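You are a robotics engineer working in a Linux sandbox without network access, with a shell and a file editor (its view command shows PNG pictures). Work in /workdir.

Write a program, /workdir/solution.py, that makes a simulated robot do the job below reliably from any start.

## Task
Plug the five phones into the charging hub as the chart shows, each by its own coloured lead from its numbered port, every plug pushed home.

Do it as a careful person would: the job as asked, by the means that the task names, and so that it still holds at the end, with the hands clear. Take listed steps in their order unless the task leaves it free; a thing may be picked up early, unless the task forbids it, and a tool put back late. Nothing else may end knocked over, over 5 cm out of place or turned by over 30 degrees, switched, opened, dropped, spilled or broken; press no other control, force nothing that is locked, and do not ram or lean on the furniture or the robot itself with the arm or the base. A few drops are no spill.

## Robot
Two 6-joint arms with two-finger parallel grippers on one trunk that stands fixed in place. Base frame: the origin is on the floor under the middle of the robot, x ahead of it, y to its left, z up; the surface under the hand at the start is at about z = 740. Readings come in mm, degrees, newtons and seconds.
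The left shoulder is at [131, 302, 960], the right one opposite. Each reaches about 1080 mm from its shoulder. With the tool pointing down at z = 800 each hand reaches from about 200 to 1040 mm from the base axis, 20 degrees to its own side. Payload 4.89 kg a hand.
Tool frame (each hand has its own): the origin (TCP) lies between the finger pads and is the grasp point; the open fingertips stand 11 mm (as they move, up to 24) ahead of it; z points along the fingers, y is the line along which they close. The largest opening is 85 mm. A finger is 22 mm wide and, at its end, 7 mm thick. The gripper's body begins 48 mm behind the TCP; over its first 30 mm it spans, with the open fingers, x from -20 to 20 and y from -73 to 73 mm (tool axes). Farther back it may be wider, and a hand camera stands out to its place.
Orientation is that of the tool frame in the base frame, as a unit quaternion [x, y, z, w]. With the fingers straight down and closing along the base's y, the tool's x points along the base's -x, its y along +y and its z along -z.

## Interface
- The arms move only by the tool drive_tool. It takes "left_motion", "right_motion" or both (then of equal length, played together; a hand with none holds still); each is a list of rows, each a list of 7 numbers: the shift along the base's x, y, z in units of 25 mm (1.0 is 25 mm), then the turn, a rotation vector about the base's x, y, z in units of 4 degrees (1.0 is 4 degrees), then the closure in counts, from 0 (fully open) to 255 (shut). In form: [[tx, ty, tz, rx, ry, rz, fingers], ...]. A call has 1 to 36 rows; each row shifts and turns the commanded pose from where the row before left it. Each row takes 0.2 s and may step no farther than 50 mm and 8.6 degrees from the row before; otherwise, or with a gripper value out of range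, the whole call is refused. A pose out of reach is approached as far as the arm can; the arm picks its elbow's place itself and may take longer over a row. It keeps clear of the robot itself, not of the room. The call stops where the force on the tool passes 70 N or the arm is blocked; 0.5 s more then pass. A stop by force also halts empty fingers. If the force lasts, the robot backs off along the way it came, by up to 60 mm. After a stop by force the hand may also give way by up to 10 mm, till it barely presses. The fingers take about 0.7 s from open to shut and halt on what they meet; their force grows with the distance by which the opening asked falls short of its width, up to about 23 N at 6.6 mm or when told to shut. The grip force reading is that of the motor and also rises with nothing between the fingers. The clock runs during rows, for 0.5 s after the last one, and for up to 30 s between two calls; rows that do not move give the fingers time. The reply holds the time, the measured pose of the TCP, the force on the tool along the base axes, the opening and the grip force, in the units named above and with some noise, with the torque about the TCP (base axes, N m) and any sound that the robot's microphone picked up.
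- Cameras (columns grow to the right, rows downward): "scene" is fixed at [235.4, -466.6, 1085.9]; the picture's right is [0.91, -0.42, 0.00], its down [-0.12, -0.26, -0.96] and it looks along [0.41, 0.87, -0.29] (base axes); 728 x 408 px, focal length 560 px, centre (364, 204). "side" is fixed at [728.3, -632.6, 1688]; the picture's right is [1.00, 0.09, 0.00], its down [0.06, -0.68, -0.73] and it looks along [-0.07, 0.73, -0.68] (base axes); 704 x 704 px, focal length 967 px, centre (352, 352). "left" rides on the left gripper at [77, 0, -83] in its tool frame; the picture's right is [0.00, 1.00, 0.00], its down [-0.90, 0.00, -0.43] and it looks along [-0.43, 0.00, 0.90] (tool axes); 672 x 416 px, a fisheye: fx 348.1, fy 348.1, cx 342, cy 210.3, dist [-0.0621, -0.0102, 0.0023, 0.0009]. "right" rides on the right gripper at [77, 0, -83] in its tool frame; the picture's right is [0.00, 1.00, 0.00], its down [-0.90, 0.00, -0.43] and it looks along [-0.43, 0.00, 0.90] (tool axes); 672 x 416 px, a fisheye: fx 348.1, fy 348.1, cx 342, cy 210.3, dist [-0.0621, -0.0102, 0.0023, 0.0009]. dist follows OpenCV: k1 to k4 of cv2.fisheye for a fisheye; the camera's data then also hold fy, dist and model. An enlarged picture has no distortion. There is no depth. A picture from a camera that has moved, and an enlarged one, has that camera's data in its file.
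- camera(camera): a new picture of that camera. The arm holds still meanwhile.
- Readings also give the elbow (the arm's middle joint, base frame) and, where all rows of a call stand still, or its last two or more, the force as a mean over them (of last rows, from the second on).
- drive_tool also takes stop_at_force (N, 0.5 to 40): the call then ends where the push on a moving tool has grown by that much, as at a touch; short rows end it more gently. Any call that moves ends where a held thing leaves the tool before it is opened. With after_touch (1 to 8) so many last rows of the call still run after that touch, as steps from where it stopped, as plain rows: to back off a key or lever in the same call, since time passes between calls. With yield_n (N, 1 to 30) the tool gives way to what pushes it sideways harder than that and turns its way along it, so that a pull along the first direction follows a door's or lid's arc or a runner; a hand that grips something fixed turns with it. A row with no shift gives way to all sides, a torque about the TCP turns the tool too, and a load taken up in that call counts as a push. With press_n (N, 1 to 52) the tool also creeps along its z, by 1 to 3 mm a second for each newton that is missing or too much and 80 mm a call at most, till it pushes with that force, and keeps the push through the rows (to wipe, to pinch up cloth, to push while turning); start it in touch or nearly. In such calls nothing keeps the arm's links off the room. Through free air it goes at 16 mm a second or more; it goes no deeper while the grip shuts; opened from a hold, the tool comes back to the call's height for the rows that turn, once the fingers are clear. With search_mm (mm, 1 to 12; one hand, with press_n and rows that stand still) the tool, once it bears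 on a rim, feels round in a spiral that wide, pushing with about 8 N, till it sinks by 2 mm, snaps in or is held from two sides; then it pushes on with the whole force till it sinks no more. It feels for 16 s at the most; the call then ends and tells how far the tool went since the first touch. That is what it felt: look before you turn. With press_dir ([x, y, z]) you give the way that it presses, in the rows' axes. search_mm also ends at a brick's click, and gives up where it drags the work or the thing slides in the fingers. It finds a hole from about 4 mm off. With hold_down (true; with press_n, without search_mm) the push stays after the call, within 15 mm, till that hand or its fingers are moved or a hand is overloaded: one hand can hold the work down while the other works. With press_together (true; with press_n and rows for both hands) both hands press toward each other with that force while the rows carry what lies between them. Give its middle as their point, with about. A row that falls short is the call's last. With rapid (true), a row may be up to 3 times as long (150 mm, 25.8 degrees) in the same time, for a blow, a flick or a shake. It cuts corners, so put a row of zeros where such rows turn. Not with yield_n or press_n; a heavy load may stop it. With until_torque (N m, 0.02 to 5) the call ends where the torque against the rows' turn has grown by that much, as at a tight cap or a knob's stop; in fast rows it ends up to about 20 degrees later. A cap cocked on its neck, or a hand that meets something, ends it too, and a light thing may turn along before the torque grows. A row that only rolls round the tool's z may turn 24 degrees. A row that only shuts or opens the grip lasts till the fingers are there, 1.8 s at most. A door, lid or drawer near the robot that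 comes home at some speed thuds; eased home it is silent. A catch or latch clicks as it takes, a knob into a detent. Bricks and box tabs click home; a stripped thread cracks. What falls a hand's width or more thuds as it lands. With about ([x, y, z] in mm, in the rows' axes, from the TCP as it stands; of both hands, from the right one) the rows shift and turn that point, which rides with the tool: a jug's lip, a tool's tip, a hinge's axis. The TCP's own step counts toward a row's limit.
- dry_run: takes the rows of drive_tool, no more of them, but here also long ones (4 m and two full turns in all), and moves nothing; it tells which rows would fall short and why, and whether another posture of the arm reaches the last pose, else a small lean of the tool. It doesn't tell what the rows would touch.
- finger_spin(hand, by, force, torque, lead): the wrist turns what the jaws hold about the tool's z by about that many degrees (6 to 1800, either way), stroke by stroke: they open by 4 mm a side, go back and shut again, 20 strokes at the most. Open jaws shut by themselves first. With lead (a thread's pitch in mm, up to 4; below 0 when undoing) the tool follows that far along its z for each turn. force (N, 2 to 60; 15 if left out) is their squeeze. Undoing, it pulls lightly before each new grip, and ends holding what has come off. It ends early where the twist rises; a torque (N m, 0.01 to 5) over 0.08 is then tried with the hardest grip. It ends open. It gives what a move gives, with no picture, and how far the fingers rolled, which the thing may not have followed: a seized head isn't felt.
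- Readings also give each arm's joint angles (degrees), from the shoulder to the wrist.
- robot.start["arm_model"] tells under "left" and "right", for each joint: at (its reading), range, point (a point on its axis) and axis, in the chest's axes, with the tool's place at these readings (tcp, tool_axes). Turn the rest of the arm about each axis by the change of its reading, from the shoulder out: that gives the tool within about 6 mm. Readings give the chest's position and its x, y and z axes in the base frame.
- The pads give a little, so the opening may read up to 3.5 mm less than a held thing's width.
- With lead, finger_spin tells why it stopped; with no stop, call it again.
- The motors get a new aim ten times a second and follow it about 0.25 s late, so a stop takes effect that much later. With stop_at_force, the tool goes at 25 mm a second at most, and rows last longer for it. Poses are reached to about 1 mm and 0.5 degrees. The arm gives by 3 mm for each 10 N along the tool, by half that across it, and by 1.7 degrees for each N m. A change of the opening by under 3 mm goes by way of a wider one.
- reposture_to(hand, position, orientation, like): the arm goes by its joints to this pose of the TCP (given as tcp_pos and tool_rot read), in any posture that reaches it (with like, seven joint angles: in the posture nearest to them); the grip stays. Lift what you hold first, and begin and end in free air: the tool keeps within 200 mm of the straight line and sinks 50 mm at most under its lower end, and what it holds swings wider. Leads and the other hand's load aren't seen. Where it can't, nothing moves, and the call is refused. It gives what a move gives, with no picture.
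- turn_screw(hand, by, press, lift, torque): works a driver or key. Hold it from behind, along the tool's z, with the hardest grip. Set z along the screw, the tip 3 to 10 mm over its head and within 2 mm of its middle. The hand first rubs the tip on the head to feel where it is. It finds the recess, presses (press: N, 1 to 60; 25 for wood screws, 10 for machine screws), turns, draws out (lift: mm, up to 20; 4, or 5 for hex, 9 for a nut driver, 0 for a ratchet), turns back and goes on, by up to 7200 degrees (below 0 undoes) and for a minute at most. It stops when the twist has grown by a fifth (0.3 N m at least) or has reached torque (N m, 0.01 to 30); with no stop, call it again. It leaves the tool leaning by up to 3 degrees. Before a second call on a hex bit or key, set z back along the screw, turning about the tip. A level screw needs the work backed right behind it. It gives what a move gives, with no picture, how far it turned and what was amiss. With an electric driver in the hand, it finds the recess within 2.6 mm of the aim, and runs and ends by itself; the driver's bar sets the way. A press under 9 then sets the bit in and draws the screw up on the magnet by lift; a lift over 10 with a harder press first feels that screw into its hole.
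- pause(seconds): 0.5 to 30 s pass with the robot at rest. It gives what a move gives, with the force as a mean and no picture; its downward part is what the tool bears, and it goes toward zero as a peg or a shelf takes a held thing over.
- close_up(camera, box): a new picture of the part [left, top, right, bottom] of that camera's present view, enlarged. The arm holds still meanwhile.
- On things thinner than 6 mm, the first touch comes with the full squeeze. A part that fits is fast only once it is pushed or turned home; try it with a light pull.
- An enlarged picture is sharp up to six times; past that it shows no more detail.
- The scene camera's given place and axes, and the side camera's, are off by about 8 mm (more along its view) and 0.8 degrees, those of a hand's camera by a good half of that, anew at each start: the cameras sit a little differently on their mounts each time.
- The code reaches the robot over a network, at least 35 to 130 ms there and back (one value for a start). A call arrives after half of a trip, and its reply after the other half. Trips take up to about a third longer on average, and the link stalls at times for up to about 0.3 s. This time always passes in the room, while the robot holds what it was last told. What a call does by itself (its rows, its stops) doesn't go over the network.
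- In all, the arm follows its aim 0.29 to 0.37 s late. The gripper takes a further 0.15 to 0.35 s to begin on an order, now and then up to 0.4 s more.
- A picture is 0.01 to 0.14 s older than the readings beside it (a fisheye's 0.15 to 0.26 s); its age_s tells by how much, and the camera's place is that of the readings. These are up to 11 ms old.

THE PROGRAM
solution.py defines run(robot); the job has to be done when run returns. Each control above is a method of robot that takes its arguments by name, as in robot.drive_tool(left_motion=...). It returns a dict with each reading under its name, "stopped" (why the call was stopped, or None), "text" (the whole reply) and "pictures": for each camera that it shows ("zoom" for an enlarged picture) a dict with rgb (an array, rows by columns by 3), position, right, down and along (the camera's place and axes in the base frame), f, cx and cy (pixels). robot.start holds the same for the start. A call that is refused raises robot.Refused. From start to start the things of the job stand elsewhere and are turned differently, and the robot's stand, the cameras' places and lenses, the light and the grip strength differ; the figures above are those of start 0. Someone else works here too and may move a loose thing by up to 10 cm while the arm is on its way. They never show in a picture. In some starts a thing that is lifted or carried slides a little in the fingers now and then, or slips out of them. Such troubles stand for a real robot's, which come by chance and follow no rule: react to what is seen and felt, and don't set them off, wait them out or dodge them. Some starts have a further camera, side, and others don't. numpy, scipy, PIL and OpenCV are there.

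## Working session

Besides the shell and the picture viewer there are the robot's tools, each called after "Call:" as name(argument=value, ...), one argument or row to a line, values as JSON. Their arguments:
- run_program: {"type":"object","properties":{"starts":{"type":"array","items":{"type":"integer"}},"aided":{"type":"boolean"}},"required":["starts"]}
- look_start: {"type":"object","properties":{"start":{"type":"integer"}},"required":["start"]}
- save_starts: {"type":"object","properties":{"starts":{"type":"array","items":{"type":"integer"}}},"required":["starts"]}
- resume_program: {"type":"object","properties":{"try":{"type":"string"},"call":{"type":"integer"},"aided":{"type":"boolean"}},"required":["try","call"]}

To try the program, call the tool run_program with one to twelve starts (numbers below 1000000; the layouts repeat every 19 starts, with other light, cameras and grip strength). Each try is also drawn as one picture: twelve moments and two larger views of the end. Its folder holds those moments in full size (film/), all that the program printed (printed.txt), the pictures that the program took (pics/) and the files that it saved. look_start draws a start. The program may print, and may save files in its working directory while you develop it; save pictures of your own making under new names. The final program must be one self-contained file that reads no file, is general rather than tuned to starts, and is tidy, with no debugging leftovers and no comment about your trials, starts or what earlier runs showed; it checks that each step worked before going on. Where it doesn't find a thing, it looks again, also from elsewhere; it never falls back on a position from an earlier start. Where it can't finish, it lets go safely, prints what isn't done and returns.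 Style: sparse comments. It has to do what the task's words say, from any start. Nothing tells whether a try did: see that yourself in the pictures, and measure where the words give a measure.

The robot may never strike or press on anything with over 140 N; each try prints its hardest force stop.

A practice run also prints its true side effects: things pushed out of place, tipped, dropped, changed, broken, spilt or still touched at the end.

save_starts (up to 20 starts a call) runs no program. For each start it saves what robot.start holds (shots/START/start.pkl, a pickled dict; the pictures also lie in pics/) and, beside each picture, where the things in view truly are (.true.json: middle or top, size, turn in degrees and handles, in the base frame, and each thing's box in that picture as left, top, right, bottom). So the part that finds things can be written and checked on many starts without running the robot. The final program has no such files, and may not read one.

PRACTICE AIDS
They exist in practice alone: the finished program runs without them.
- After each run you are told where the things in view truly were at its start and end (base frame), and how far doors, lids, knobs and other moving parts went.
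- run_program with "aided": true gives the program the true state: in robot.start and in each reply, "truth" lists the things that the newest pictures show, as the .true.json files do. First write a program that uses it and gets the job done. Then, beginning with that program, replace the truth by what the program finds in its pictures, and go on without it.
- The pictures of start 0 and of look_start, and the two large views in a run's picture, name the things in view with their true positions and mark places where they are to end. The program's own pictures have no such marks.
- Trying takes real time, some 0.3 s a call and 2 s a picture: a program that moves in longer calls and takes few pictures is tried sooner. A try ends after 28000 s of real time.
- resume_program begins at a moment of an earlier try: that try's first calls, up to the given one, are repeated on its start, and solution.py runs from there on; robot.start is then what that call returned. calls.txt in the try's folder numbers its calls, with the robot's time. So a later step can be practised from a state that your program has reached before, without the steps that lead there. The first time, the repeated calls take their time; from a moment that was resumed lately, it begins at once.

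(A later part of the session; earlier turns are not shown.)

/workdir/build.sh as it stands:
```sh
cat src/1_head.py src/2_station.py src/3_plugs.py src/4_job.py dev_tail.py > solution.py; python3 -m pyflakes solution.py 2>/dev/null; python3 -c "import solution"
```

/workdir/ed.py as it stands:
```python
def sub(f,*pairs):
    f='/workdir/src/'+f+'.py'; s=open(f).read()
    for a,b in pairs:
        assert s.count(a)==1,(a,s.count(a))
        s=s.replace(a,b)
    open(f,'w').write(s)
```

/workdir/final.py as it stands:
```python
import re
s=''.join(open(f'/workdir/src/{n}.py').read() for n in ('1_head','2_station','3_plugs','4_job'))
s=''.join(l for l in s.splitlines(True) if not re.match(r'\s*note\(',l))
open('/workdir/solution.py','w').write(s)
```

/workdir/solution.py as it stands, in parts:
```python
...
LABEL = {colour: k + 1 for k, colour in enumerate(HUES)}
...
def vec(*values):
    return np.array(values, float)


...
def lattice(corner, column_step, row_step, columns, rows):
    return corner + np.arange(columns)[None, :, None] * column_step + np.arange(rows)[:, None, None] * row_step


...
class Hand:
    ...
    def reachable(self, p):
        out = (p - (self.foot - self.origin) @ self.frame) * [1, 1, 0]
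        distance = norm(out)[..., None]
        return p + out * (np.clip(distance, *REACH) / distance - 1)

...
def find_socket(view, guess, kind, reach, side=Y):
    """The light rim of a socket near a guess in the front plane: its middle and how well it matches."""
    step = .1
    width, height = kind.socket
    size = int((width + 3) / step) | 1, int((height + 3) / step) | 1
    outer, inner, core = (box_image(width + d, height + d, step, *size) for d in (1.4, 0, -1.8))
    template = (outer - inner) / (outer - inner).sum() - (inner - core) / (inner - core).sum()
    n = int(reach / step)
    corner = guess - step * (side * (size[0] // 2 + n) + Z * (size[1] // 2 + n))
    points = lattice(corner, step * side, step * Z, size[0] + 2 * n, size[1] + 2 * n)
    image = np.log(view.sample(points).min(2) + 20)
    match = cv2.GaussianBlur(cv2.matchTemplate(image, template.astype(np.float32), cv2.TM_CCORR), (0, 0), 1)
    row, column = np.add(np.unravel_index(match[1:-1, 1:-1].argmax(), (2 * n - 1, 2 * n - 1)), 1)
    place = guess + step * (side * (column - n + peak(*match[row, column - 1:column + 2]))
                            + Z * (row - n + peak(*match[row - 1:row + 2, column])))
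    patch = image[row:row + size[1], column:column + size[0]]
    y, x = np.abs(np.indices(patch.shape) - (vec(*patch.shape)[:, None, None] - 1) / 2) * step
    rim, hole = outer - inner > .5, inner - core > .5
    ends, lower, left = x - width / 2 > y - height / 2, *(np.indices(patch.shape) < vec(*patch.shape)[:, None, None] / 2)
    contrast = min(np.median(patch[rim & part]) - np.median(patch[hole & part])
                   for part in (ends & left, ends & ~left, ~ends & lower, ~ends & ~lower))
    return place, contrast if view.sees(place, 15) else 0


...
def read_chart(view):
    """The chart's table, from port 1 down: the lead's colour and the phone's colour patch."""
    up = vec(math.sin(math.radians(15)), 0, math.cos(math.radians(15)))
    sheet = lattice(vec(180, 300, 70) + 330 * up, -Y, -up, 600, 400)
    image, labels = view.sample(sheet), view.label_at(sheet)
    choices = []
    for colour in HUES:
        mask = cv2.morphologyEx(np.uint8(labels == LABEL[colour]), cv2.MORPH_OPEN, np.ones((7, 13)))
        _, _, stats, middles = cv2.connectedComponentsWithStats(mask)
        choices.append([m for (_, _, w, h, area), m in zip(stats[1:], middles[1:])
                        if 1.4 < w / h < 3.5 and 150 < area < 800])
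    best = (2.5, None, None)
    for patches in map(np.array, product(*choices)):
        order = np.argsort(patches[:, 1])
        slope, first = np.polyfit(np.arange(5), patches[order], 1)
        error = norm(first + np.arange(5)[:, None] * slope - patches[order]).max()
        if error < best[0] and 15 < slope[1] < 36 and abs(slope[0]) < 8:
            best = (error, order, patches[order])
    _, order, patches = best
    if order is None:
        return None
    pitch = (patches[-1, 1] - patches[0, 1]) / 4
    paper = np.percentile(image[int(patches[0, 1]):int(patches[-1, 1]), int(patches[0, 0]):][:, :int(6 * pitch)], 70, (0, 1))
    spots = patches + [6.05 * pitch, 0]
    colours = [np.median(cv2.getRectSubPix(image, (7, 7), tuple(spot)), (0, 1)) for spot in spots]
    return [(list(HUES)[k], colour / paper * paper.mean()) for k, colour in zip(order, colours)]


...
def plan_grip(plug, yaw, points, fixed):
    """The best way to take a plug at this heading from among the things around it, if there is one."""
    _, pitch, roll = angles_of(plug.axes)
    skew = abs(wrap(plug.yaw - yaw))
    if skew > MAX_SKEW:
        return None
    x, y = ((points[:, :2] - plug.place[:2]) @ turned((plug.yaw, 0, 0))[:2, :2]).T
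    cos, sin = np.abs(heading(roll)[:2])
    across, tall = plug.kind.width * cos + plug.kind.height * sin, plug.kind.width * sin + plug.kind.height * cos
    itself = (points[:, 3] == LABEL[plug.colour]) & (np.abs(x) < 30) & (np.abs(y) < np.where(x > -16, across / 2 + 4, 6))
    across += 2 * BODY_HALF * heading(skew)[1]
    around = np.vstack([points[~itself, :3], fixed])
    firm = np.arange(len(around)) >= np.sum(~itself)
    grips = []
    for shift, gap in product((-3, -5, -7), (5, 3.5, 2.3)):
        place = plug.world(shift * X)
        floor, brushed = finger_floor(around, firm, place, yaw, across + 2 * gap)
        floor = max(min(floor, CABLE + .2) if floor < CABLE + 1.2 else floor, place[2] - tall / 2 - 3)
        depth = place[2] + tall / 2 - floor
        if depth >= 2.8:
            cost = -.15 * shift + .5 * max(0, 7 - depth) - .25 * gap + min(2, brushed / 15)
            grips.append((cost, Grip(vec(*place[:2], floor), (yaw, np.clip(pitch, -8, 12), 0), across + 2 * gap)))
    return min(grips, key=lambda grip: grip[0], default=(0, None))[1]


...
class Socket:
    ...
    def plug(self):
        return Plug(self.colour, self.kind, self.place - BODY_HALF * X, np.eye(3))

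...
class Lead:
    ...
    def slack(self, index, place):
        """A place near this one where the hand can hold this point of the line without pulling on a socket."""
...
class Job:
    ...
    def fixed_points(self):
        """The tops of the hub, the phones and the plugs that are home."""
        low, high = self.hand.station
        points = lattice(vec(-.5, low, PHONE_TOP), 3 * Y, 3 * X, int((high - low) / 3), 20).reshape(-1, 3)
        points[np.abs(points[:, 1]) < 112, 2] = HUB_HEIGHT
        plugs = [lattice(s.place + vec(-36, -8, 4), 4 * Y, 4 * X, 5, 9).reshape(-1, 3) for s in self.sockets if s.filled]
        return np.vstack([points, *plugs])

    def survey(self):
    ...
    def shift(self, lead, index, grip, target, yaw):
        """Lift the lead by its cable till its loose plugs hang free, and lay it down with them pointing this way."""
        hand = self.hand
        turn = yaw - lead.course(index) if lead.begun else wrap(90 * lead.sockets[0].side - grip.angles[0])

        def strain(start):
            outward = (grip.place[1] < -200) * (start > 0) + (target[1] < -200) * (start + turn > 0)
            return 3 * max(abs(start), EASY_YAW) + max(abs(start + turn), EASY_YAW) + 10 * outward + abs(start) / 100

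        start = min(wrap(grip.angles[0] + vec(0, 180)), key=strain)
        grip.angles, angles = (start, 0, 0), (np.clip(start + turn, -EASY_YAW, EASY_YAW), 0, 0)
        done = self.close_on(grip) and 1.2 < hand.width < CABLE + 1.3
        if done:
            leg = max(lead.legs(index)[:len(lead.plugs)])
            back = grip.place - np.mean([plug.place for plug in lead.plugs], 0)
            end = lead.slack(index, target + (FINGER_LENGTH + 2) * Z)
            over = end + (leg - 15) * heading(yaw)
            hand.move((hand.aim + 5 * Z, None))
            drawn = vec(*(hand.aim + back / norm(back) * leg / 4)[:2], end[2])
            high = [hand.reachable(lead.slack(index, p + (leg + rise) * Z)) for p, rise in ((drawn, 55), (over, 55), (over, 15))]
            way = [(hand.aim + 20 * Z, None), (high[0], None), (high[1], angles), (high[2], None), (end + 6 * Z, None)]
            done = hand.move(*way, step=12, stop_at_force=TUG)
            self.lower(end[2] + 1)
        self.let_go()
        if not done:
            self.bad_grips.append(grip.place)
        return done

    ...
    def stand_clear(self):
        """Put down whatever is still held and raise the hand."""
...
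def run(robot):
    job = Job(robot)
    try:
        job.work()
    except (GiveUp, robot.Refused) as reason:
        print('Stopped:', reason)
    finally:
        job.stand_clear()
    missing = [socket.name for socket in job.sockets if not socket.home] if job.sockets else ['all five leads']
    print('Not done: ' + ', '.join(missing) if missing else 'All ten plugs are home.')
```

View /workdir/runs/021_start4001/film.png

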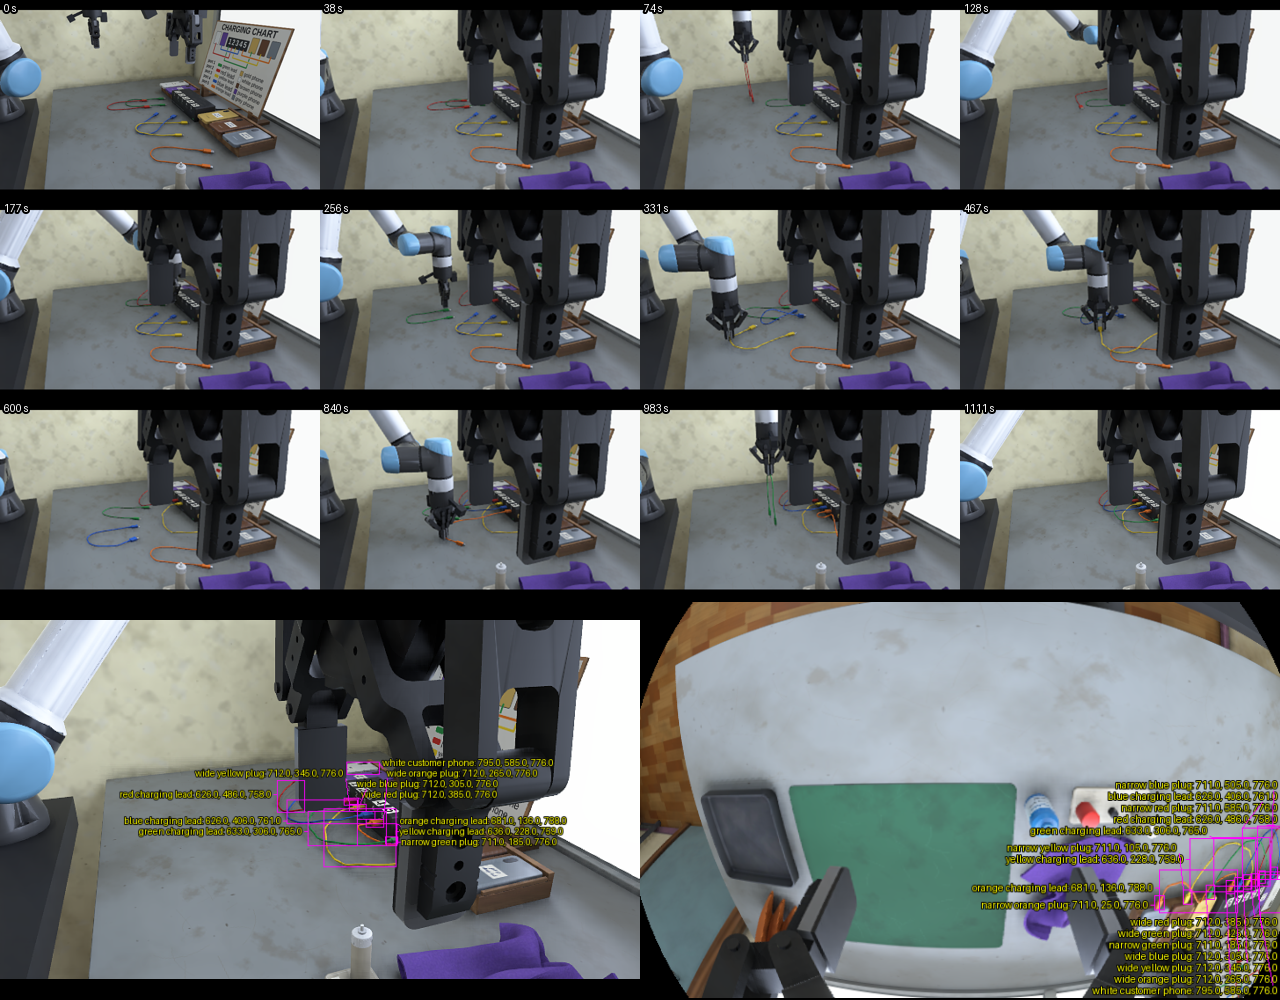

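```bash
cd /workdir && python3 - <<'E'
from ed import sub
sub('2_station',
("""    y, x = np.abs(np.indices(patch.shape) - (vec(*patch.shape)[:, None, None] - 1) / 2) * step
    rim, hole = outer - inner > .5, inner - core > .5
    ends, lower, left = x - width / 2 > y - height / 2, *(np.indices(patch.shape) < vec(*patch.shape)[:, None, None] / 2)
""","""    y, x = (np.indices(patch.shape) - (vec(*patch.shape)[:, None, None] - 1) / 2) * step
    rim, hole = outer - inner > .5, inner - core > .5
    ends, lower, left = np.abs(x) - width / 2 > np.abs(y) - height / 2, y <= 0, x <= 0
"""),
("""    paper = np.percentile(image[int(patches[0, 1]):int(patches[-1, 1]), int(patches[0, 0]):][:, :int(6 * pitch)], 70, (0, 1))
""","""    (left, top), (_, bottom) = np.int32(patches[[0, -1]])
    paper = np.percentile(image[top:bottom, left:left + int(6 * pitch)], 70, (0, 1))
"""))
sub('3_plugs',
("""    itself = (points[:, 3] == LABEL[plug.colour]) & (np.abs(x) < 30) & (np.abs(y) < np.where(x > -16, across / 2 + 4, 6))
""","""    inside = (np.abs(x) < 30) & (np.abs(y) < np.where(x > -16, across / 2 + 4, 6))
    itself = inside & (points[:, 3] == LABEL[plug.colour])
"""))
sub('4_job',
("""        plugs = [lattice(s.place + vec(-36, -8, 4), 4 * Y, 4 * X, 5, 9).reshape(-1, 3) for s in self.sockets if s.filled]
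        return np.vstack([points, *plugs])
""","""        plug = lattice(vec(-36, -8, 4), 4 * Y, 4 * X, 5, 9).reshape(-1, 3)
        return np.vstack([points, *(s.place + plug for s in self.sockets if s.filled)])
"""),
("""            high = [hand.reachable(lead.slack(index, p + (leg + rise) * Z)) for p, rise in ((drawn, 55), (over, 55), (over, 15))]
""","""            high = [hand.reachable(lead.slack(index, p + (leg + rise) * Z))
                    for p, rise in ((drawn, 55), (over, 55), (over, 15))]
"""),
("""    except (GiveUp, robot.Refused) as reason:
        print('Stopped:', reason)
    finally:
        job.stand_clear()
""","""    except Exception as reason:
        print(f'Stopped: {reason!r}')
    job.stand_clear()
"""))
E
python3 final.py; python3 -c "import solution"; awk 'length>120{print FILENAME": "FNR": "length}' solution.py; tail -30 solution.py
python3 - <<'E'
import numpy as np
for shape in((85,161),(65,123)):
    a=np.indices(shape)<np.array(shape)[:,None,None]/2
    b=(np.indices(shape)-(np.array(shape)[:,None,None]-1)/2)*.1<=0
    print((a==b).all())
E
cp solution.py solution_final_a.py
```

```text
        steps = 0
        for _ in range(4):
            while self.open_sockets() and steps < MAX_STEPS:
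                leads = [lead for lead in self.survey() if self.setbacks[lead.colour] < MAX_SETBACKS]
                if not leads:
                    break
                self.next_step(leads)
                steps += 1
            if all([self.check(socket) for socket in sorted(self.sockets, key=lambda s: s.place[1])]):
                return

    def stand_clear(self):
        """Put down whatever is still held and raise the hand."""
        hand = self.hand
        hand.aim, hand.angles = hand.p.copy(), angles_of(hand.axes)
        if hand.closure == 255:
            self.lower(FINGER_LENGTH + 2)
            self.let_go()
        hand.move((vec(*hand.aim[:2], max(hand.aim[2], 250)), None))


def run(robot):
    job = Job(robot)
    try:
        job.work()
    except Exception as reason:
        print(f'Stopped: {reason!r}')
    job.stand_clear()
    missing = [socket.name for socket in job.sockets if not socket.home] if job.sockets else ['all five leads']
    print('Not done: ' + ', '.join(missing) if missing else 'All ten plugs are home.')
True
True
```

Call:
run_program(
  starts=[3000,3001,3002,3003,3004,3005,3006,3007,3008,3009,3010,3011],
)

```text
start 3000: the program ran to its end; ended at 654 s after 330 calls; force stops 0; side effects: none; picture: runs/022_start3000/film.png
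truly, at the start (base frame, mm): red charging lead middle [522.0, 596.0, 742.0]; wide red plug middle [617.0, 547.0, 744.0], turned -96.0 degrees; narrow red plug middle [625.0, 623.0, 744.0], turned -96.0 degrees; green charging lead middle [489.0, 373.0, 743.0]; wide green plug middle [596.0, 397.0, 744.0], turned -98.0 degrees; narrow green plug middle [578.0, 319.0, 744.0], turned -97.0 degrees; blue charging lead middle [560.0, 350.0, 742.0]; wide blue plug middle [654.0, 301.0, 744.0], turned -95.0 degrees; narrow blue plug middle [663.0, 377.0, 744.0], turned -96.0 degrees; yellow charging lead middle [502.0, 153.0, 742.0]; wide yellow plug middle [593.0, 208.0, 744.0], turned -80.0 degrees; narrow yellow plug middle [606.0, 133.0, 744.0], turned -80.0 degrees; orange charging lead middle [535.0, 33.0, 742.0]; wide orange plug middle [641.0, 51.0, 744.0], turned -101.0 degrees; narrow orange plug middle [625.0, -23.0, 744.0], turned -101.0 degrees; spray pump middle [520.0, -80.0, 784.0], turned -90.0 degrees
truly, at the end (base frame, mm): red charging lead middle [626.0, 486.0, 757.0]; wide red plug middle [712.0, 385.0, 776.0], turned -90.0 degrees; narrow red plug middle [711.0, 585.0, 776.0], turned -90.0 degrees; green charging lead middle [633.0, 305.0, 763.0]; wide green plug middle [712.0, 425.0, 776.0], turned -90.0 degrees; narrow green plug middle [711.0, 185.0, 776.0], turned -90.0 degrees; blue charging lead middle [625.0, 405.0, 759.0]; wide blue plug middle [712.0, 305.0, 776.0], turned -90.0 degrees; narrow blue plug middle [711.0, 505.0, 776.0], turned -90.0 degrees; yellow charging lead middle [635.0, 225.0, 758.0]; wide yellow plug middle [712.0, 345.0, 776.0], turned -90.0 degrees; narrow yellow plug middle [711.0, 105.0, 776.0], turned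 -90.0 degrees; orange charging lead middle [634.0, 146.0, 760.0]; wide orange plug middle [712.0, 265.0, 776.0], turned -90.0 degrees; narrow orange plug middle [711.0, 26.0, 776.0], turned -90.0 degrees; white customer phone middle [795.0, 585.0, 776.0], turned -90.0 degrees
All ten plugs are home.

start 3001: the program ran to its end; ended at 636 s after 327 calls; force stops 0; side effects: none; picture: runs/022_start3001/film.png
truly, at the start (base frame, mm): red charging lead middle [685.0, 526.0, 742.0]; wide red plug middle [792.0, 520.0, 744.0], turned -72.0 degrees; narrow red plug middle [768.0, 592.0, 744.0], turned -72.0 degrees; green charging lead middle [608.0, 380.0, 742.0]; wide green plug middle [715.0, 382.0, 744.0], turned -110.0 degrees; narrow green plug middle [688.0, 311.0, 744.0], turned -110.0 degrees; blue charging lead middle [686.0, 349.0, 744.0]; wide blue plug middle [781.0, 302.0, 744.0], turned -93.0 degrees; narrow blue plug middle [784.0, 378.0, 744.0], turned -93.0 degrees; yellow charging lead middle [684.0, 156.0, 742.0]; wide yellow plug middle [773.0, 217.0, 744.0], turned -77.0 degrees; narrow yellow plug middle [789.0, 142.0, 744.0], turned -77.0 degrees; orange charging lead middle [656.0, -16.0, 742.0]; wide orange plug middle [747.0, 36.0, 744.0], turned -77.0 degrees; narrow orange plug middle [762.0, -38.0, 744.0], turned -77.0 degrees; spray pump middle [620.0, -80.0, 784.0], turned -90.0 degrees
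truly, at the end (base frame, mm): red charging lead middle [725.0, 486.0, 759.0]; wide red plug middle [812.0, 385.0, 776.0], turned -90.0 degrees; narrow red plug middle [811.0, 586.0, 776.0], turned -90.0 degrees; green charging lead middle [733.0, 305.0, 764.0]; wide green plug middle [812.0, 425.0, 776.0], turned -90.0 degrees; narrow green plug middle [811.0, 185.0, 776.0], turned -90.0 degrees; blue charging lead middle [727.0, 406.0, 757.0]; wide blue plug middle [812.0, 305.0, 776.0], turned -90.0 degrees; narrow blue plug middle [811.0, 506.0, 776.0], turned -90.0 degrees; yellow charging lead middle [735.0, 226.0, 760.0]; wide yellow plug middle [812.0, 345.0, 776.0], turned -90.0 degrees; narrow yellow plug middle [811.0, 106.0, 776.0], turned -90.0 degrees; orange charging lead middle [734.0, 147.0, 761.0]; wide orange plug middle [812.0, 265.0, 776.0], turned -90.0 degrees; narrow orange plug middle [811.0, 25.0, 776.0], turned -90.0 degrees; white customer phone middle [895.0, 585.0, 776.0], turned -90.0 degrees
All ten plugs are home.

start 3002: the program ran to its end; ended at 795 s after 383 calls; force stops 0; side effects: none; picture: runs/022_start3002/film.png
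truly, at the start (base frame, mm): red charging lead middle [544.0, 560.0, 742.0]; wide red plug middle [648.0, 531.0, 744.0], turned -85.0 degrees; narrow red plug middle [640.0, 607.0, 744.0], turned -85.0 degrees; green charging lead middle [531.0, 330.0, 742.0]; wide green plug middle [627.0, 375.0, 744.0], turned -86.0 degrees; narrow green plug middle [633.0, 300.0, 744.0], turned -86.0 degrees; blue charging lead middle [553.0, 290.0, 743.0]; wide blue plug middle [656.0, 259.0, 744.0], turned -86.0 degrees; narrow blue plug middle [649.0, 335.0, 744.0], turned -86.0 degrees; yellow charging lead middle [450.0, 245.0, 744.0]; wide yellow plug middle [535.0, 303.0, 745.0], turned -78.0 degrees; narrow yellow plug middle [558.0, 235.0, 744.0], turned -78.0 degrees; orange charging lead middle [547.0, -23.0, 742.0]; wide orange plug middle [619.0, 39.0, 744.0], turned -56.0 degrees; narrow orange plug middle [660.0, -25.0, 744.0], turned -56.0 degrees; spray pump middle [520.0, -80.0, 784.0], turned -90.0 degrees
truly, at the end (base frame, mm): red charging lead middle [625.0, 486.0, 759.0]; wide red plug middle [712.0, 385.0, 776.0], turned -90.0 degrees; narrow red plug middle [711.0, 585.0, 776.0], turned -90.0 degrees; green charging lead middle [634.0, 304.0, 762.0]; wide green plug middle [712.0, 425.0, 776.0], turned -90.0 degrees; narrow green plug middle [711.0, 185.0, 776.0], turned -90.0 degrees; blue charging lead middle [625.0, 405.0, 760.0]; wide blue plug middle [712.0, 305.0, 776.0], turned -90.0 degrees; narrow blue plug middle [711.0, 505.0, 776.0], turned -90.0 degrees; yellow charging lead middle [635.0, 226.0, 760.0]; wide yellow plug middle [712.0, 345.0, 776.0], turned -90.0 degrees; narrow yellow plug middle [711.0, 105.0, 776.0], turned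 -90.0 degrees; orange charging lead middle [636.0, 151.0, 759.0]; wide orange plug middle [712.0, 265.0, 776.0], turned -90.0 degrees; narrow orange plug middle [711.0, 25.0, 776.0], turned -90.0 degrees; white customer phone middle [795.0, 585.0, 776.0], turned -90.0 degrees
All ten plugs are home.

start 3003: the program ran to its end; ended at 664 s after 326 calls; force stops 0; side effects: none; picture: runs/022_start3003/film.png
truly, at the start (base frame, mm): red charging lead middle [487.0, 575.0, 742.0]; wide red plug middle [587.0, 535.0, 744.0], turned -91.0 degrees; narrow red plug middle [587.0, 611.0, 744.0], turned -91.0 degrees; green charging lead middle [508.0, 339.0, 742.0]; wide green plug middle [608.0, 376.0, 744.0], turned -91.0 degrees; narrow green plug middle [606.0, 300.0, 744.0], turned -90.0 degrees; blue charging lead middle [582.0, 387.0, 743.0]; wide blue plug middle [685.0, 358.0, 744.0], turned -85.0 degrees; narrow blue plug middle [678.0, 433.0, 744.0], turned -85.0 degrees; yellow charging lead middle [607.0, 160.0, 742.0]; wide yellow plug middle [695.0, 213.0, 744.0], turned -74.0 degrees; narrow yellow plug middle [715.0, 139.0, 744.0], turned -74.0 degrees; orange charging lead middle [492.0, 20.0, 742.0]; wide orange plug middle [558.0, 105.0, 744.0], turned -59.0 degrees; narrow orange plug middle [596.0, 40.0, 744.0], turned -59.0 degrees; spray pump middle [520.0, -80.0, 784.0], turned -90.0 degrees
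truly, at the end (base frame, mm): red charging lead middle [626.0, 486.0, 759.0]; wide red plug middle [712.0, 385.0, 776.0], turned -90.0 degrees; narrow red plug middle [711.0, 585.0, 776.0], turned -90.0 degrees; green charging lead middle [634.0, 305.0, 761.0]; wide green plug middle [712.0, 425.0, 776.0], turned -90.0 degrees; narrow green plug middle [711.0, 185.0, 776.0], turned -91.0 degrees; blue charging lead middle [626.0, 405.0, 758.0]; wide blue plug middle [712.0, 305.0, 776.0], turned -90.0 degrees; narrow blue plug middle [711.0, 505.0, 776.0], turned -90.0 degrees; yellow charging lead middle [634.0, 228.0, 763.0]; wide yellow plug middle [712.0, 345.0, 776.0], turned -90.0 degrees; narrow yellow plug middle [711.0, 105.0, 776.0], turned -90.0 degrees; orange charging lead middle [634.0, 145.0, 760.0]; wide orange plug middle [712.0, 265.0, 776.0], turned -90.0 degrees; narrow orange plug middle [711.0, 25.0, 776.0], turned -90.0 degrees; white customer phone middle [795.0, 585.0, 776.0], turned -90.0 degrees
All ten plugs are home.

start 3004: the program ran to its end; ended at 674 s after 333 calls; force stops 0; side effects: none; picture: runs/022_start3004/film.png
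truly, at the start (base frame, mm): red charging lead middle [579.0, 543.0, 742.0]; wide red plug middle [683.0, 517.0, 744.0], turned -84.0 degrees; narrow red plug middle [673.0, 592.0, 744.0], turned -84.0 degrees; green charging lead middle [512.0, 468.0, 742.0]; wide green plug middle [619.0, 474.0, 744.0], turned -107.0 degrees; narrow green plug middle [596.0, 402.0, 744.0], turned -107.0 degrees; blue charging lead middle [513.0, 316.0, 743.0]; wide blue plug middle [610.0, 280.0, 744.0], turned -85.0 degrees; narrow blue plug middle [615.0, 357.0, 744.0], turned -86.0 degrees; yellow charging lead middle [457.0, 247.0, 742.0]; wide yellow plug middle [555.0, 290.0, 744.0], turned -89.0 degrees; narrow yellow plug middle [558.0, 213.0, 744.0], turned -88.0 degrees; orange charging lead middle [591.0, 54.0, 742.0]; wide orange plug middle [680.0, 114.0, 744.0], turned -77.0 degrees; narrow orange plug middle [696.0, 40.0, 744.0], turned -77.0 degrees; spray pump middle [520.0, -80.0, 784.0], turned -90.0 degrees
truly, at the end (base frame, mm): red charging lead middle [626.0, 486.0, 759.0]; wide red plug middle [712.0, 385.0, 776.0], turned -90.0 degrees; narrow red plug middle [711.0, 585.0, 776.0], turned -90.0 degrees; green charging lead middle [633.0, 305.0, 764.0]; wide green plug middle [712.0, 425.0, 776.0], turned -90.0 degrees; narrow green plug middle [711.0, 185.0, 776.0], turned -90.0 degrees; blue charging lead middle [625.0, 405.0, 760.0]; wide blue plug middle [712.0, 305.0, 776.0], turned -90.0 degrees; narrow blue plug middle [711.0, 505.0, 776.0], turned -90.0 degrees; yellow charging lead middle [635.0, 225.0, 760.0]; wide yellow plug middle [712.0, 345.0, 776.0], turned -90.0 degrees; narrow yellow plug middle [711.0, 105.0, 776.0], turned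 -90.0 degrees; orange charging lead middle [635.0, 146.0, 759.0]; wide orange plug middle [712.0, 265.0, 776.0], turned -90.0 degrees; narrow orange plug middle [711.0, 25.0, 776.0], turned -90.0 degrees; white customer phone middle [795.0, 585.0, 776.0], turned -90.0 degrees
All ten plugs are home.

start 3005: the program ran to its end; ended at 846 s after 377 calls; force stops 1, the hardest at 70 N; side effects: none; picture: runs/022_start3005/film.png
truly, at the start (base frame, mm): red charging lead middle [470.0, 434.0, 743.0]; wide red plug middle [573.0, 464.0, 745.0], turned -53.0 degrees; narrow red plug middle [527.0, 524.0, 744.0], turned -53.0 degrees; green charging lead middle [593.0, 451.0, 742.0]; wide green plug middle [700.0, 448.0, 744.0], turned -113.0 degrees; narrow green plug middle [670.0, 378.0, 744.0], turned -113.0 degrees; blue charging lead middle [562.0, 280.0, 742.0]; wide blue plug middle [645.0, 213.0, 744.0], turned -108.0 degrees; narrow blue plug middle [668.0, 286.0, 744.0], turned -108.0 degrees; yellow charging lead middle [489.0, 79.0, 742.0]; wide yellow plug middle [558.0, 161.0, 744.0], turned -61.0 degrees; narrow yellow plug middle [594.0, 94.0, 744.0], turned -61.0 degrees; orange charging lead middle [608.0, 82.0, 742.0]; wide orange plug middle [709.0, 123.0, 744.0], turned -130.0 degrees; narrow orange plug middle [660.0, 65.0, 744.0], turned -130.0 degrees; spray pump middle [520.0, -130.0, 784.0], turned -90.0 degrees
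truly, at the end (base frame, mm): red charging lead middle [625.0, 435.0, 762.0]; wide red plug middle [712.0, 335.0, 776.0], turned -90.0 degrees; narrow red plug middle [711.0, 535.0, 776.0], turned -90.0 degrees; green charging lead middle [633.0, 255.0, 763.0]; wide green plug middle [712.0, 375.0, 776.0], turned -90.0 degrees; narrow green plug middle [711.0, 135.0, 776.0], turned -90.0 degrees; blue charging lead middle [626.0, 355.0, 759.0]; wide blue plug middle [712.0, 255.0, 776.0], turned -90.0 degrees; narrow blue plug middle [711.0, 455.0, 776.0], turned -90.0 degrees; yellow charging lead middle [635.0, 175.0, 759.0]; wide yellow plug middle [712.0, 295.0, 776.0], turned -90.0 degrees; narrow yellow plug middle [711.0, 55.0, 776.0], turned -90.0 degrees; orange charging lead middle [644.0, 85.0, 761.0]; wide orange plug middle [712.0, 215.0, 776.0], turned -90.0 degrees; narrow orange plug middle [711.0, -25.0, 776.0], turned -90.0 degrees; white customer phone middle [795.0, 535.0, 776.0], turned -90.0 degrees
All ten plugs are home.

start 3006: the program ran to its end; ended at 751 s after 363 calls; force stops 0; side effects: none; picture: runs/022_start3006/film.png
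truly, at the start (base frame, mm): red charging lead middle [534.0, 612.0, 742.0]; wide red plug middle [607.0, 534.0, 744.0], turned -116.0 degrees; narrow red plug middle [639.0, 603.0, 744.0], turned -116.0 degrees; green charging lead middle [495.0, 370.0, 743.0]; wide green plug middle [603.0, 385.0, 744.0], turned -101.0 degrees; narrow green plug middle [581.0, 312.0, 744.0], turned -102.0 degrees; blue charging lead middle [562.0, 397.0, 742.0]; wide blue plug middle [664.0, 365.0, 744.0], turned -86.0 degrees; narrow blue plug middle [658.0, 441.0, 744.0], turned -86.0 degrees; yellow charging lead middle [619.0, 178.0, 742.0]; wide yellow plug middle [713.0, 202.0, 744.0], turned -98.0 degrees; narrow yellow plug middle [701.0, 127.0, 744.0], turned -98.0 degrees; orange charging lead middle [450.0, 180.0, 742.0]; wide orange plug middle [557.0, 177.0, 744.0], turned -113.0 degrees; narrow orange plug middle [526.0, 107.0, 744.0], turned -113.0 degrees; spray pump middle [520.0, -80.0, 784.0], turned -90.0 degrees
truly, at the end (base frame, mm): red charging lead middle [626.0, 486.0, 759.0]; wide red plug middle [712.0, 385.0, 776.0], turned -90.0 degrees; narrow red plug middle [711.0, 585.0, 776.0], turned -90.0 degrees; green charging lead middle [633.0, 305.0, 763.0]; wide green plug middle [712.0, 425.0, 776.0], turned -90.0 degrees; narrow green plug middle [711.0, 185.0, 776.0], turned -90.0 degrees; blue charging lead middle [625.0, 405.0, 759.0]; wide blue plug middle [712.0, 305.0, 776.0], turned -90.0 degrees; narrow blue plug middle [711.0, 505.0, 776.0], turned -90.0 degrees; yellow charging lead middle [638.0, 224.0, 761.0]; wide yellow plug middle [712.0, 345.0, 776.0], turned -90.0 degrees; narrow yellow plug middle [711.0, 105.0, 776.0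], turned -90.0 degrees; orange charging lead middle [635.0, 146.0, 758.0]; wide orange plug middle [712.0, 265.0, 776.0], turned -90.0 degrees; narrow orange plug middle [711.0, 25.0, 776.0], turned -90.0 degrees; white customer phone middle [795.0, 585.0, 776.0], turned -90.0 degrees
All ten plugs are home.

start 3007: the program ran to its end; ended at 600 s after 307 calls; force stops 0; side effects: none; picture: runs/022_start3007/film.png
truly, at the start (base frame, mm): red charging lead middle [580.0, 577.0, 742.0]; wide red plug middle [673.0, 523.0, 744.0], turned -100.0 degrees; narrow red plug middle [684.0, 598.0, 744.0], turned -100.0 degrees; green charging lead middle [576.0, 398.0, 742.0]; wide green plug middle [664.0, 460.0, 744.0], turned -76.0 degrees; narrow green plug middle [681.0, 386.0, 744.0], turned -76.0 degrees; blue charging lead middle [559.0, 195.0, 742.0]; wide blue plug middle [664.0, 178.0, 744.0], turned -79.0 degrees; narrow blue plug middle [648.0, 252.0, 744.0], turned -79.0 degrees; yellow charging lead middle [491.0, 196.0, 743.0]; wide yellow plug middle [597.0, 213.0, 745.0], turned -100.0 degrees; narrow yellow plug middle [580.0, 140.0, 744.0], turned -101.0 degrees; orange charging lead middle [527.0, 88.0, 742.0]; wide orange plug middle [634.0, 82.0, 744.0], turned -114.0 degrees; narrow orange plug middle [601.0, 13.0, 744.0], turned -114.0 degrees; spray pump middle [520.0, -80.0, 784.0], turned -90.0 degrees
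truly, at the end (base frame, mm): red charging lead middle [626.0, 486.0, 759.0]; wide red plug middle [712.0, 385.0, 776.0], turned -90.0 degrees; narrow red plug middle [711.0, 585.0, 776.0], turned -90.0 degrees; green charging lead middle [634.0, 306.0, 763.0]; wide green plug middle [712.0, 425.0, 776.0], turned -90.0 degrees; narrow green plug middle [711.0, 185.0, 776.0], turned -90.0 degrees; blue charging lead middle [625.0, 405.0, 761.0]; wide blue plug middle [712.0, 305.0, 776.0], turned -90.0 degrees; narrow blue plug middle [711.0, 505.0, 776.0], turned -90.0 degrees; yellow charging lead middle [635.0, 226.0, 758.0]; wide yellow plug middle [712.0, 345.0, 776.0], turned -90.0 degrees; narrow yellow plug middle [711.0, 105.0, 776.0], turned -90.0 degrees; orange charging lead middle [634.0, 145.0, 760.0]; wide orange plug middle [712.0, 265.0, 776.0], turned -90.0 degrees; narrow orange plug middle [711.0, 25.0, 776.0], turned -90.0 degrees; white customer phone middle [795.0, 585.0, 776.0], turned -90.0 degrees
All ten plugs are home.

start 3008: the program ran to its end; ended at 717 s after 361 calls; force stops 0; side effects: none; picture: runs/022_start3008/film.png
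truly, at the start (base frame, mm): red charging lead middle [486.0, 583.0, 743.0]; wide red plug middle [578.0, 529.0, 745.0], turned -100.0 degrees; narrow red plug middle [590.0, 603.0, 744.0], turned -99.0 degrees; green charging lead middle [559.0, 549.0, 742.0]; wide green plug middle [664.0, 520.0, 744.0], turned -127.0 degrees; narrow green plug middle [614.0, 460.0, 744.0], turned -125.0 degrees; blue charging lead middle [578.0, 340.0, 742.0]; wide blue plug middle [681.0, 312.0, 744.0], turned -84.0 degrees; narrow blue plug middle [672.0, 387.0, 744.0], turned -84.0 degrees; yellow charging lead middle [597.0, 210.0, 742.0]; wide yellow plug middle [703.0, 193.0, 744.0], turned -120.0 degrees; narrow yellow plug middle [664.0, 128.0, 744.0], turned -120.0 degrees; orange charging lead middle [450.0, 80.0, 742.0]; wide orange plug middle [555.0, 102.0, 744.0], turned -99.0 degrees; narrow orange plug middle [542.0, 27.0, 744.0], turned -99.0 degrees; spray pump middle [520.0, -80.0, 784.0], turned -90.0 degrees
truly, at the end (base frame, mm): red charging lead middle [625.0, 486.0, 759.0]; wide red plug middle [712.0, 385.0, 776.0], turned -90.0 degrees; narrow red plug middle [711.0, 585.0, 776.0], turned -90.0 degrees; green charging lead middle [633.0, 305.0, 765.0]; wide green plug middle [712.0, 425.0, 776.0], turned -90.0 degrees; narrow green plug middle [711.0, 185.0, 776.0], turned -90.0 degrees; blue charging lead middle [625.0, 405.0, 761.0]; wide blue plug middle [712.0, 305.0, 776.0], turned -90.0 degrees; narrow blue plug middle [711.0, 505.0, 776.0], turned -90.0 degrees; yellow charging lead middle [636.0, 229.0, 758.0]; wide yellow plug middle [712.0, 345.0, 776.0], turned -90.0 degrees; narrow yellow plug middle [711.0, 106.0, 776.0], turned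 -90.0 degrees; orange charging lead middle [634.0, 146.0, 760.0]; wide orange plug middle [712.0, 265.0, 776.0], turned -90.0 degrees; narrow orange plug middle [711.0, 26.0, 776.0], turned -90.0 degrees; white customer phone middle [795.0, 585.0, 776.0], turned -90.0 degrees
All ten plugs are home.

start 3009: the program ran to its end; ended at 814 s after 407 calls; force stops 0; side effects: none; picture: runs/022_start3009/film.png
truly, at the start (base frame, mm): red charging lead middle [672.0, 654.0, 742.0]; wide red plug middle [774.0, 620.0, 744.0], turned -88.0 degrees; narrow red plug middle [770.0, 696.0, 744.0], turned -88.0 degrees; green charging lead middle [608.0, 425.0, 744.0]; wide green plug middle [679.0, 506.0, 744.0], turned -61.0 degrees; narrow green plug middle [712.0, 439.0, 744.0], turned -63.0 degrees; blue charging lead middle [617.0, 338.0, 744.0]; wide blue plug middle [721.0, 308.0, 744.0], turned -84.0 degrees; narrow blue plug middle [710.0, 382.0, 744.0], turned -83.0 degrees; yellow charging lead middle [711.0, 172.0, 742.0]; wide yellow plug middle [810.0, 214.0, 744.0], turned -88.0 degrees; narrow yellow plug middle [811.0, 138.0, 744.0], turned -88.0 degrees; orange charging lead middle [639.0, 36.0, 742.0]; wide orange plug middle [711.0, 109.0, 744.0], turned -58.0 degrees; narrow orange plug middle [750.0, 44.0, 744.0], turned -58.0 degrees; spray pump middle [620.0, -30.0, 784.0], turned -90.0 degrees
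truly, at the end (base frame, mm): red charging lead middle [726.0, 536.0, 759.0]; wide red plug middle [812.0, 435.0, 776.0], turned -90.0 degrees; narrow red plug middle [811.0, 636.0, 776.0], turned -90.0 degrees; green charging lead middle [733.0, 355.0, 765.0]; wide green plug middle [812.0, 475.0, 776.0], turned -90.0 degrees; narrow green plug middle [811.0, 235.0, 776.0], turned -90.0 degrees; blue charging lead middle [725.0, 454.0, 760.0]; wide blue plug middle [812.0, 355.0, 776.0], turned -90.0 degrees; narrow blue plug middle [811.0, 555.0, 776.0], turned -90.0 degrees; yellow charging lead middle [735.0, 275.0, 758.0]; wide yellow plug middle [812.0, 395.0, 776.0], turned -90.0 degrees; narrow yellow plug middle [811.0, 155.0, 776.0], turned -90.0 degrees; orange charging lead middle [735.0, 197.0, 760.0]; wide orange plug middle [812.0, 315.0, 776.0], turned -90.0 degrees; narrow orange plug middle [811.0, 75.0, 776.0], turned -90.0 degrees; white customer phone middle [895.0, 635.0, 776.0], turned -90.0 degrees
All ten plugs are home.

start 3010: the program ran to its end; ended at 614 s after 311 calls; force stops 0; side effects: none; picture: runs/022_start3010/film.png
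truly, at the start (base frame, mm): red charging lead middle [544.0, 525.0, 742.0]; wide red plug middle [642.0, 480.0, 744.0], turned -94.0 degrees; narrow red plug middle [646.0, 556.0, 744.0], turned -94.0 degrees; green charging lead middle [644.0, 406.0, 742.0]; wide green plug middle [747.0, 435.0, 744.0], turned -95.0 degrees; narrow green plug middle [739.0, 360.0, 744.0], turned -95.0 degrees; blue charging lead middle [663.0, 361.0, 744.0]; wide blue plug middle [761.0, 319.0, 744.0], turned -92.0 degrees; narrow blue plug middle [763.0, 395.0, 744.0], turned -93.0 degrees; yellow charging lead middle [697.0, 289.0, 742.0]; wide yellow plug middle [801.0, 263.0, 744.0], turned -125.0 degrees; narrow yellow plug middle [757.0, 201.0, 744.0], turned -125.0 degrees; orange charging lead middle [585.0, 86.0, 742.0]; wide orange plug middle [671.0, 150.0, 744.0], turned -74.0 degrees; narrow orange plug middle [691.0, 77.0, 744.0], turned -74.0 degrees; spray pump middle [620.0, -30.0, 784.0], turned -90.0 degrees
truly, at the end (base frame, mm): red charging lead middle [726.0, 535.0, 759.0]; wide red plug middle [812.0, 435.0, 776.0], turned -90.0 degrees; narrow red plug middle [811.0, 635.0, 776.0], turned -90.0 degrees; green charging lead middle [733.0, 355.0, 763.0]; wide green plug middle [812.0, 475.0, 776.0], turned -90.0 degrees; narrow green plug middle [811.0, 235.0, 776.0], turned -90.0 degrees; blue charging lead middle [725.0, 455.0, 761.0]; wide blue plug middle [812.0, 355.0, 776.0], turned -90.0 degrees; narrow blue plug middle [811.0, 555.0, 776.0], turned -90.0 degrees; yellow charging lead middle [735.0, 275.0, 759.0]; wide yellow plug middle [812.0, 395.0, 776.0], turned -90.0 degrees; narrow yellow plug middle [811.0, 155.0, 776.0], turned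 -90.0 degrees; orange charging lead middle [734.0, 195.0, 760.0]; wide orange plug middle [812.0, 315.0, 776.0], turned -90.0 degrees; narrow orange plug middle [811.0, 75.0, 776.0], turned -90.0 degrees; white customer phone middle [895.0, 635.0, 776.0], turned -90.0 degrees
All ten plugs are home.

start 3011: the program ran to its end; ended at 730 s after 376 calls; force stops 0; side effects: none; picture: runs/022_start3011/film.png
truly, at the start (base frame, mm): red charging lead middle [632.0, 524.0, 742.0]; wide red plug middle [739.0, 511.0, 744.0], turned -76.0 degrees; narrow red plug middle [719.0, 585.0, 744.0], turned -76.0 degrees; green charging lead middle [539.0, 400.0, 742.0]; wide green plug middle [639.0, 437.0, 744.0], turned -90.0 degrees; narrow green plug middle [638.0, 361.0, 744.0], turned -90.0 degrees; blue charging lead middle [630.0, 230.0, 742.0]; wide blue plug middle [722.0, 176.0, 744.0], turned -99.0 degrees; narrow blue plug middle [733.0, 252.0, 744.0], turned -99.0 degrees; yellow charging lead middle [499.0, 246.0, 743.0]; wide yellow plug middle [585.0, 311.0, 744.0], turned -74.0 degrees; narrow yellow plug middle [604.0, 238.0, 744.0], turned -74.0 degrees; orange charging lead middle [606.0, 41.0, 742.0]; wide orange plug middle [707.0, 76.0, 744.0], turned -92.0 degrees; narrow orange plug middle [704.0, 0.0, 744.0], turned -92.0 degrees; spray pump middle [570.0, -80.0, 784.0], turned -90.0 degrees
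truly, at the end (base frame, mm): red charging lead middle [677.0, 482.0, 758.0]; wide red plug middle [762.0, 385.0, 776.0], turned -90.0 degrees; narrow red plug middle [761.0, 585.0, 776.0], turned -90.0 degrees; green charging lead middle [683.0, 305.0, 765.0]; wide green plug middle [762.0, 425.0, 776.0], turned -90.0 degrees; narrow green plug middle [761.0, 185.0, 776.0], turned -90.0 degrees; blue charging lead middle [676.0, 405.0, 759.0]; wide blue plug middle [762.0, 305.0, 776.0], turned -90.0 degrees; narrow blue plug middle [761.0, 505.0, 776.0], turned -90.0 degrees; yellow charging lead middle [684.0, 225.0, 763.0]; wide yellow plug middle [762.0, 345.0, 776.0], turned -90.0 degrees; narrow yellow plug middle [761.0, 105.0, 776.0], turned -90.0 degrees; orange charging lead middle [685.0, 145.0, 759.0]; wide orange plug middle [762.0, 265.0, 776.0], turned -90.0 degrees; narrow orange plug middle [761.0, 25.0, 776.0], turned -90.0 degrees; white customer phone middle [845.0, 585.0, 776.0], turned -90.0 degrees
All ten plugs are home.
```

```bash
cd /workdir; ls runs/022_start3005 runs/022_start3005/film; ls runs/022_start3005/pics | wc -l; head -5 runs/022_start3005/calls.txt | cut -c1-300; grep -n -i "70\b.*N\|force" runs/022_start3005/calls.txt | cut -c1-260 | grep -v stop_at_force | head -20
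```

```text
runs/022_start3005:
calls.txt
film
film.png
pics
printed.txt
solution.py

runs/022_start3005/film:
00_0s.png
01_25s.png
02_66s.png
03_104s.png
04_134s.png
05_180s.png
06_246s.png
07_315s.png
08_402s.png
09_510s.png
10_681s.png
11_846s.png
234
1 4.0 s drive_tool
2 6.7 s drive_tool
3 6.8 s camera
4 10.2 s drive_tool
5 10.3 s close_up
```

View /workdir/runs/022_start3005/film.png

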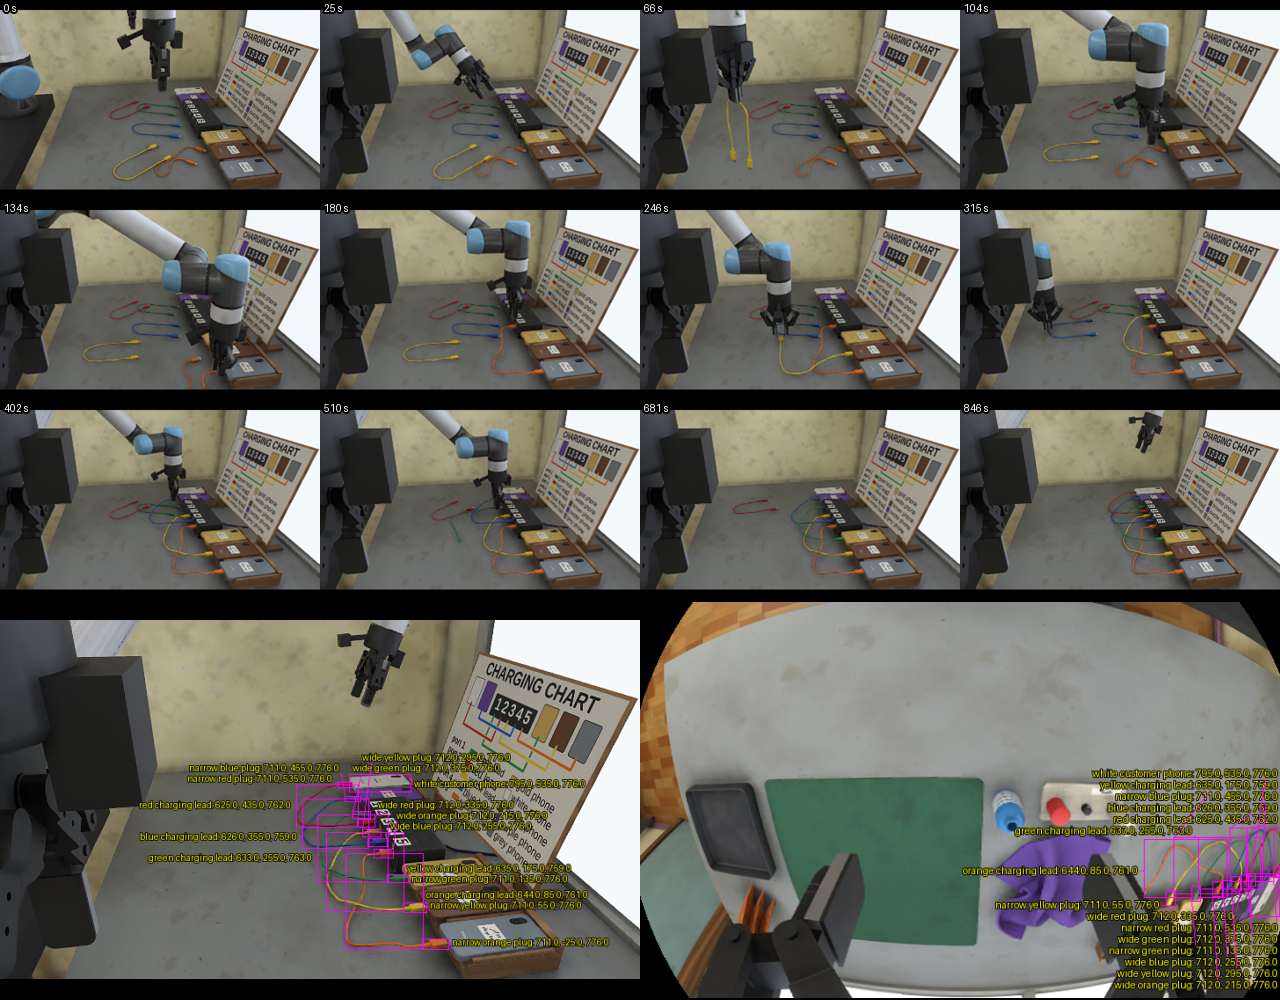

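```bash
cd /workdir && grep -v "drive_tool$\|close_up$\|camera$" runs/022_start3005/calls.txt | head; sh build.sh; cat nv.py | head -40
```

```text
import re,sys
def brief(run,full=False):
    t=open(f'runs/{run}/notes.txt').read()
    t=re.sub(r'stopped in row \d+ \(left hand\): the force on the tool changed.*','F',t)
    t=t.replace('np.float64','').replace("'",'').replace('heard: ','')
    t=re.sub(r'(-?\d+\.\d*)(e-\d+)?',lambda m:('%.1f'%float(m.group(0))).replace('.0','').replace('-0','0') if abs(float(m.group(0)))<.05 else ('%.1f'%float(m.group(0))).removesuffix('.0'),t)
    t=re.sub(r'[ ]+',' ',t).replace('[ ','[').replace(' ]',']').replace('Grip(place=array(','').replace('), angles=',' ').replace('(','').replace(')','').replace(',','')
    out=[]
    for l in t.split('\n'):
        if l.startswith(' '): out[-1].append(l.strip())
        elif l: out.append([l])
    return out
if __name__=='__main__':
    keep=sys.argv[1].split(',')
    for run in sys.argv[2:]:
        print('==',run)
        for b in brief(run):
            if b[0].startswith(('hub','calib','plan','survey')) and 'ALL' not in keep: continue
            print(b[0],'|','; '.join(l for l in b[1:] if keep[0] in('all','ALL') or l.startswith(tuple(keep))))
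```

Call:
run_program(
  starts=[3005],
)

```text
start 3005: the program ran to its end; ended at 798 s after 365 calls; force stops 0; side effects: none; picture: runs/023_start3005/film.png
truly, at the start (base frame, mm): red charging lead middle [470.0, 434.0, 743.0]; wide red plug middle [573.0, 464.0, 745.0], turned -53.0 degrees; narrow red plug middle [527.0, 524.0, 744.0], turned -53.0 degrees; green charging lead middle [593.0, 451.0, 742.0]; wide green plug middle [700.0, 448.0, 744.0], turned -113.0 degrees; narrow green plug middle [670.0, 378.0, 744.0], turned -113.0 degrees; blue charging lead middle [562.0, 280.0, 742.0]; wide blue plug middle [645.0, 213.0, 744.0], turned -108.0 degrees; narrow blue plug middle [668.0, 286.0, 744.0], turned -108.0 degrees; yellow charging lead middle [489.0, 79.0, 742.0]; wide yellow plug middle [558.0, 161.0, 744.0], turned -61.0 degrees; narrow yellow plug middle [594.0, 94.0, 744.0], turned -61.0 degrees; orange charging lead middle [608.0, 82.0, 742.0]; wide orange plug middle [709.0, 123.0, 744.0], turned -130.0 degrees; narrow orange plug middle [660.0, 65.0, 744.0], turned -130.0 degrees; spray pump middle [520.0, -130.0, 784.0], turned -90.0 degrees
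truly, at the end (base frame, mm): red charging lead middle [625.0, 435.0, 761.0]; wide red plug middle [712.0, 335.0, 776.0], turned -90.0 degrees; narrow red plug middle [711.0, 534.0, 776.0], turned -90.0 degrees; green charging lead middle [633.0, 255.0, 763.0]; wide green plug middle [712.0, 375.0, 776.0], turned -90.0 degrees; narrow green plug middle [711.0, 136.0, 776.0], turned -90.0 degrees; blue charging lead middle [626.0, 355.0, 758.0]; wide blue plug middle [712.0, 255.0, 776.0], turned -90.0 degrees; narrow blue plug middle [711.0, 455.0, 776.0], turned -90.0 degrees; yellow charging lead middle [635.0, 176.0, 759.0]; wide yellow plug middle [712.0, 295.0, 776.0], turned -90.0 degrees; narrow yellow plug middle [711.0, 55.0, 776.0], turned -90.0 degrees; orange charging lead middle [644.0, 85.0, 761.0]; wide orange plug middle [712.0, 215.0, 776.0], turned -90.0 degrees; narrow orange plug middle [711.0, -25.0, 776.0], turned -90.0 degrees; white customer phone middle [795.0, 535.0, 776.0], turned -90.0 degrees
All ten plugs are home.
wall 899 cpu 30 calls 365
```

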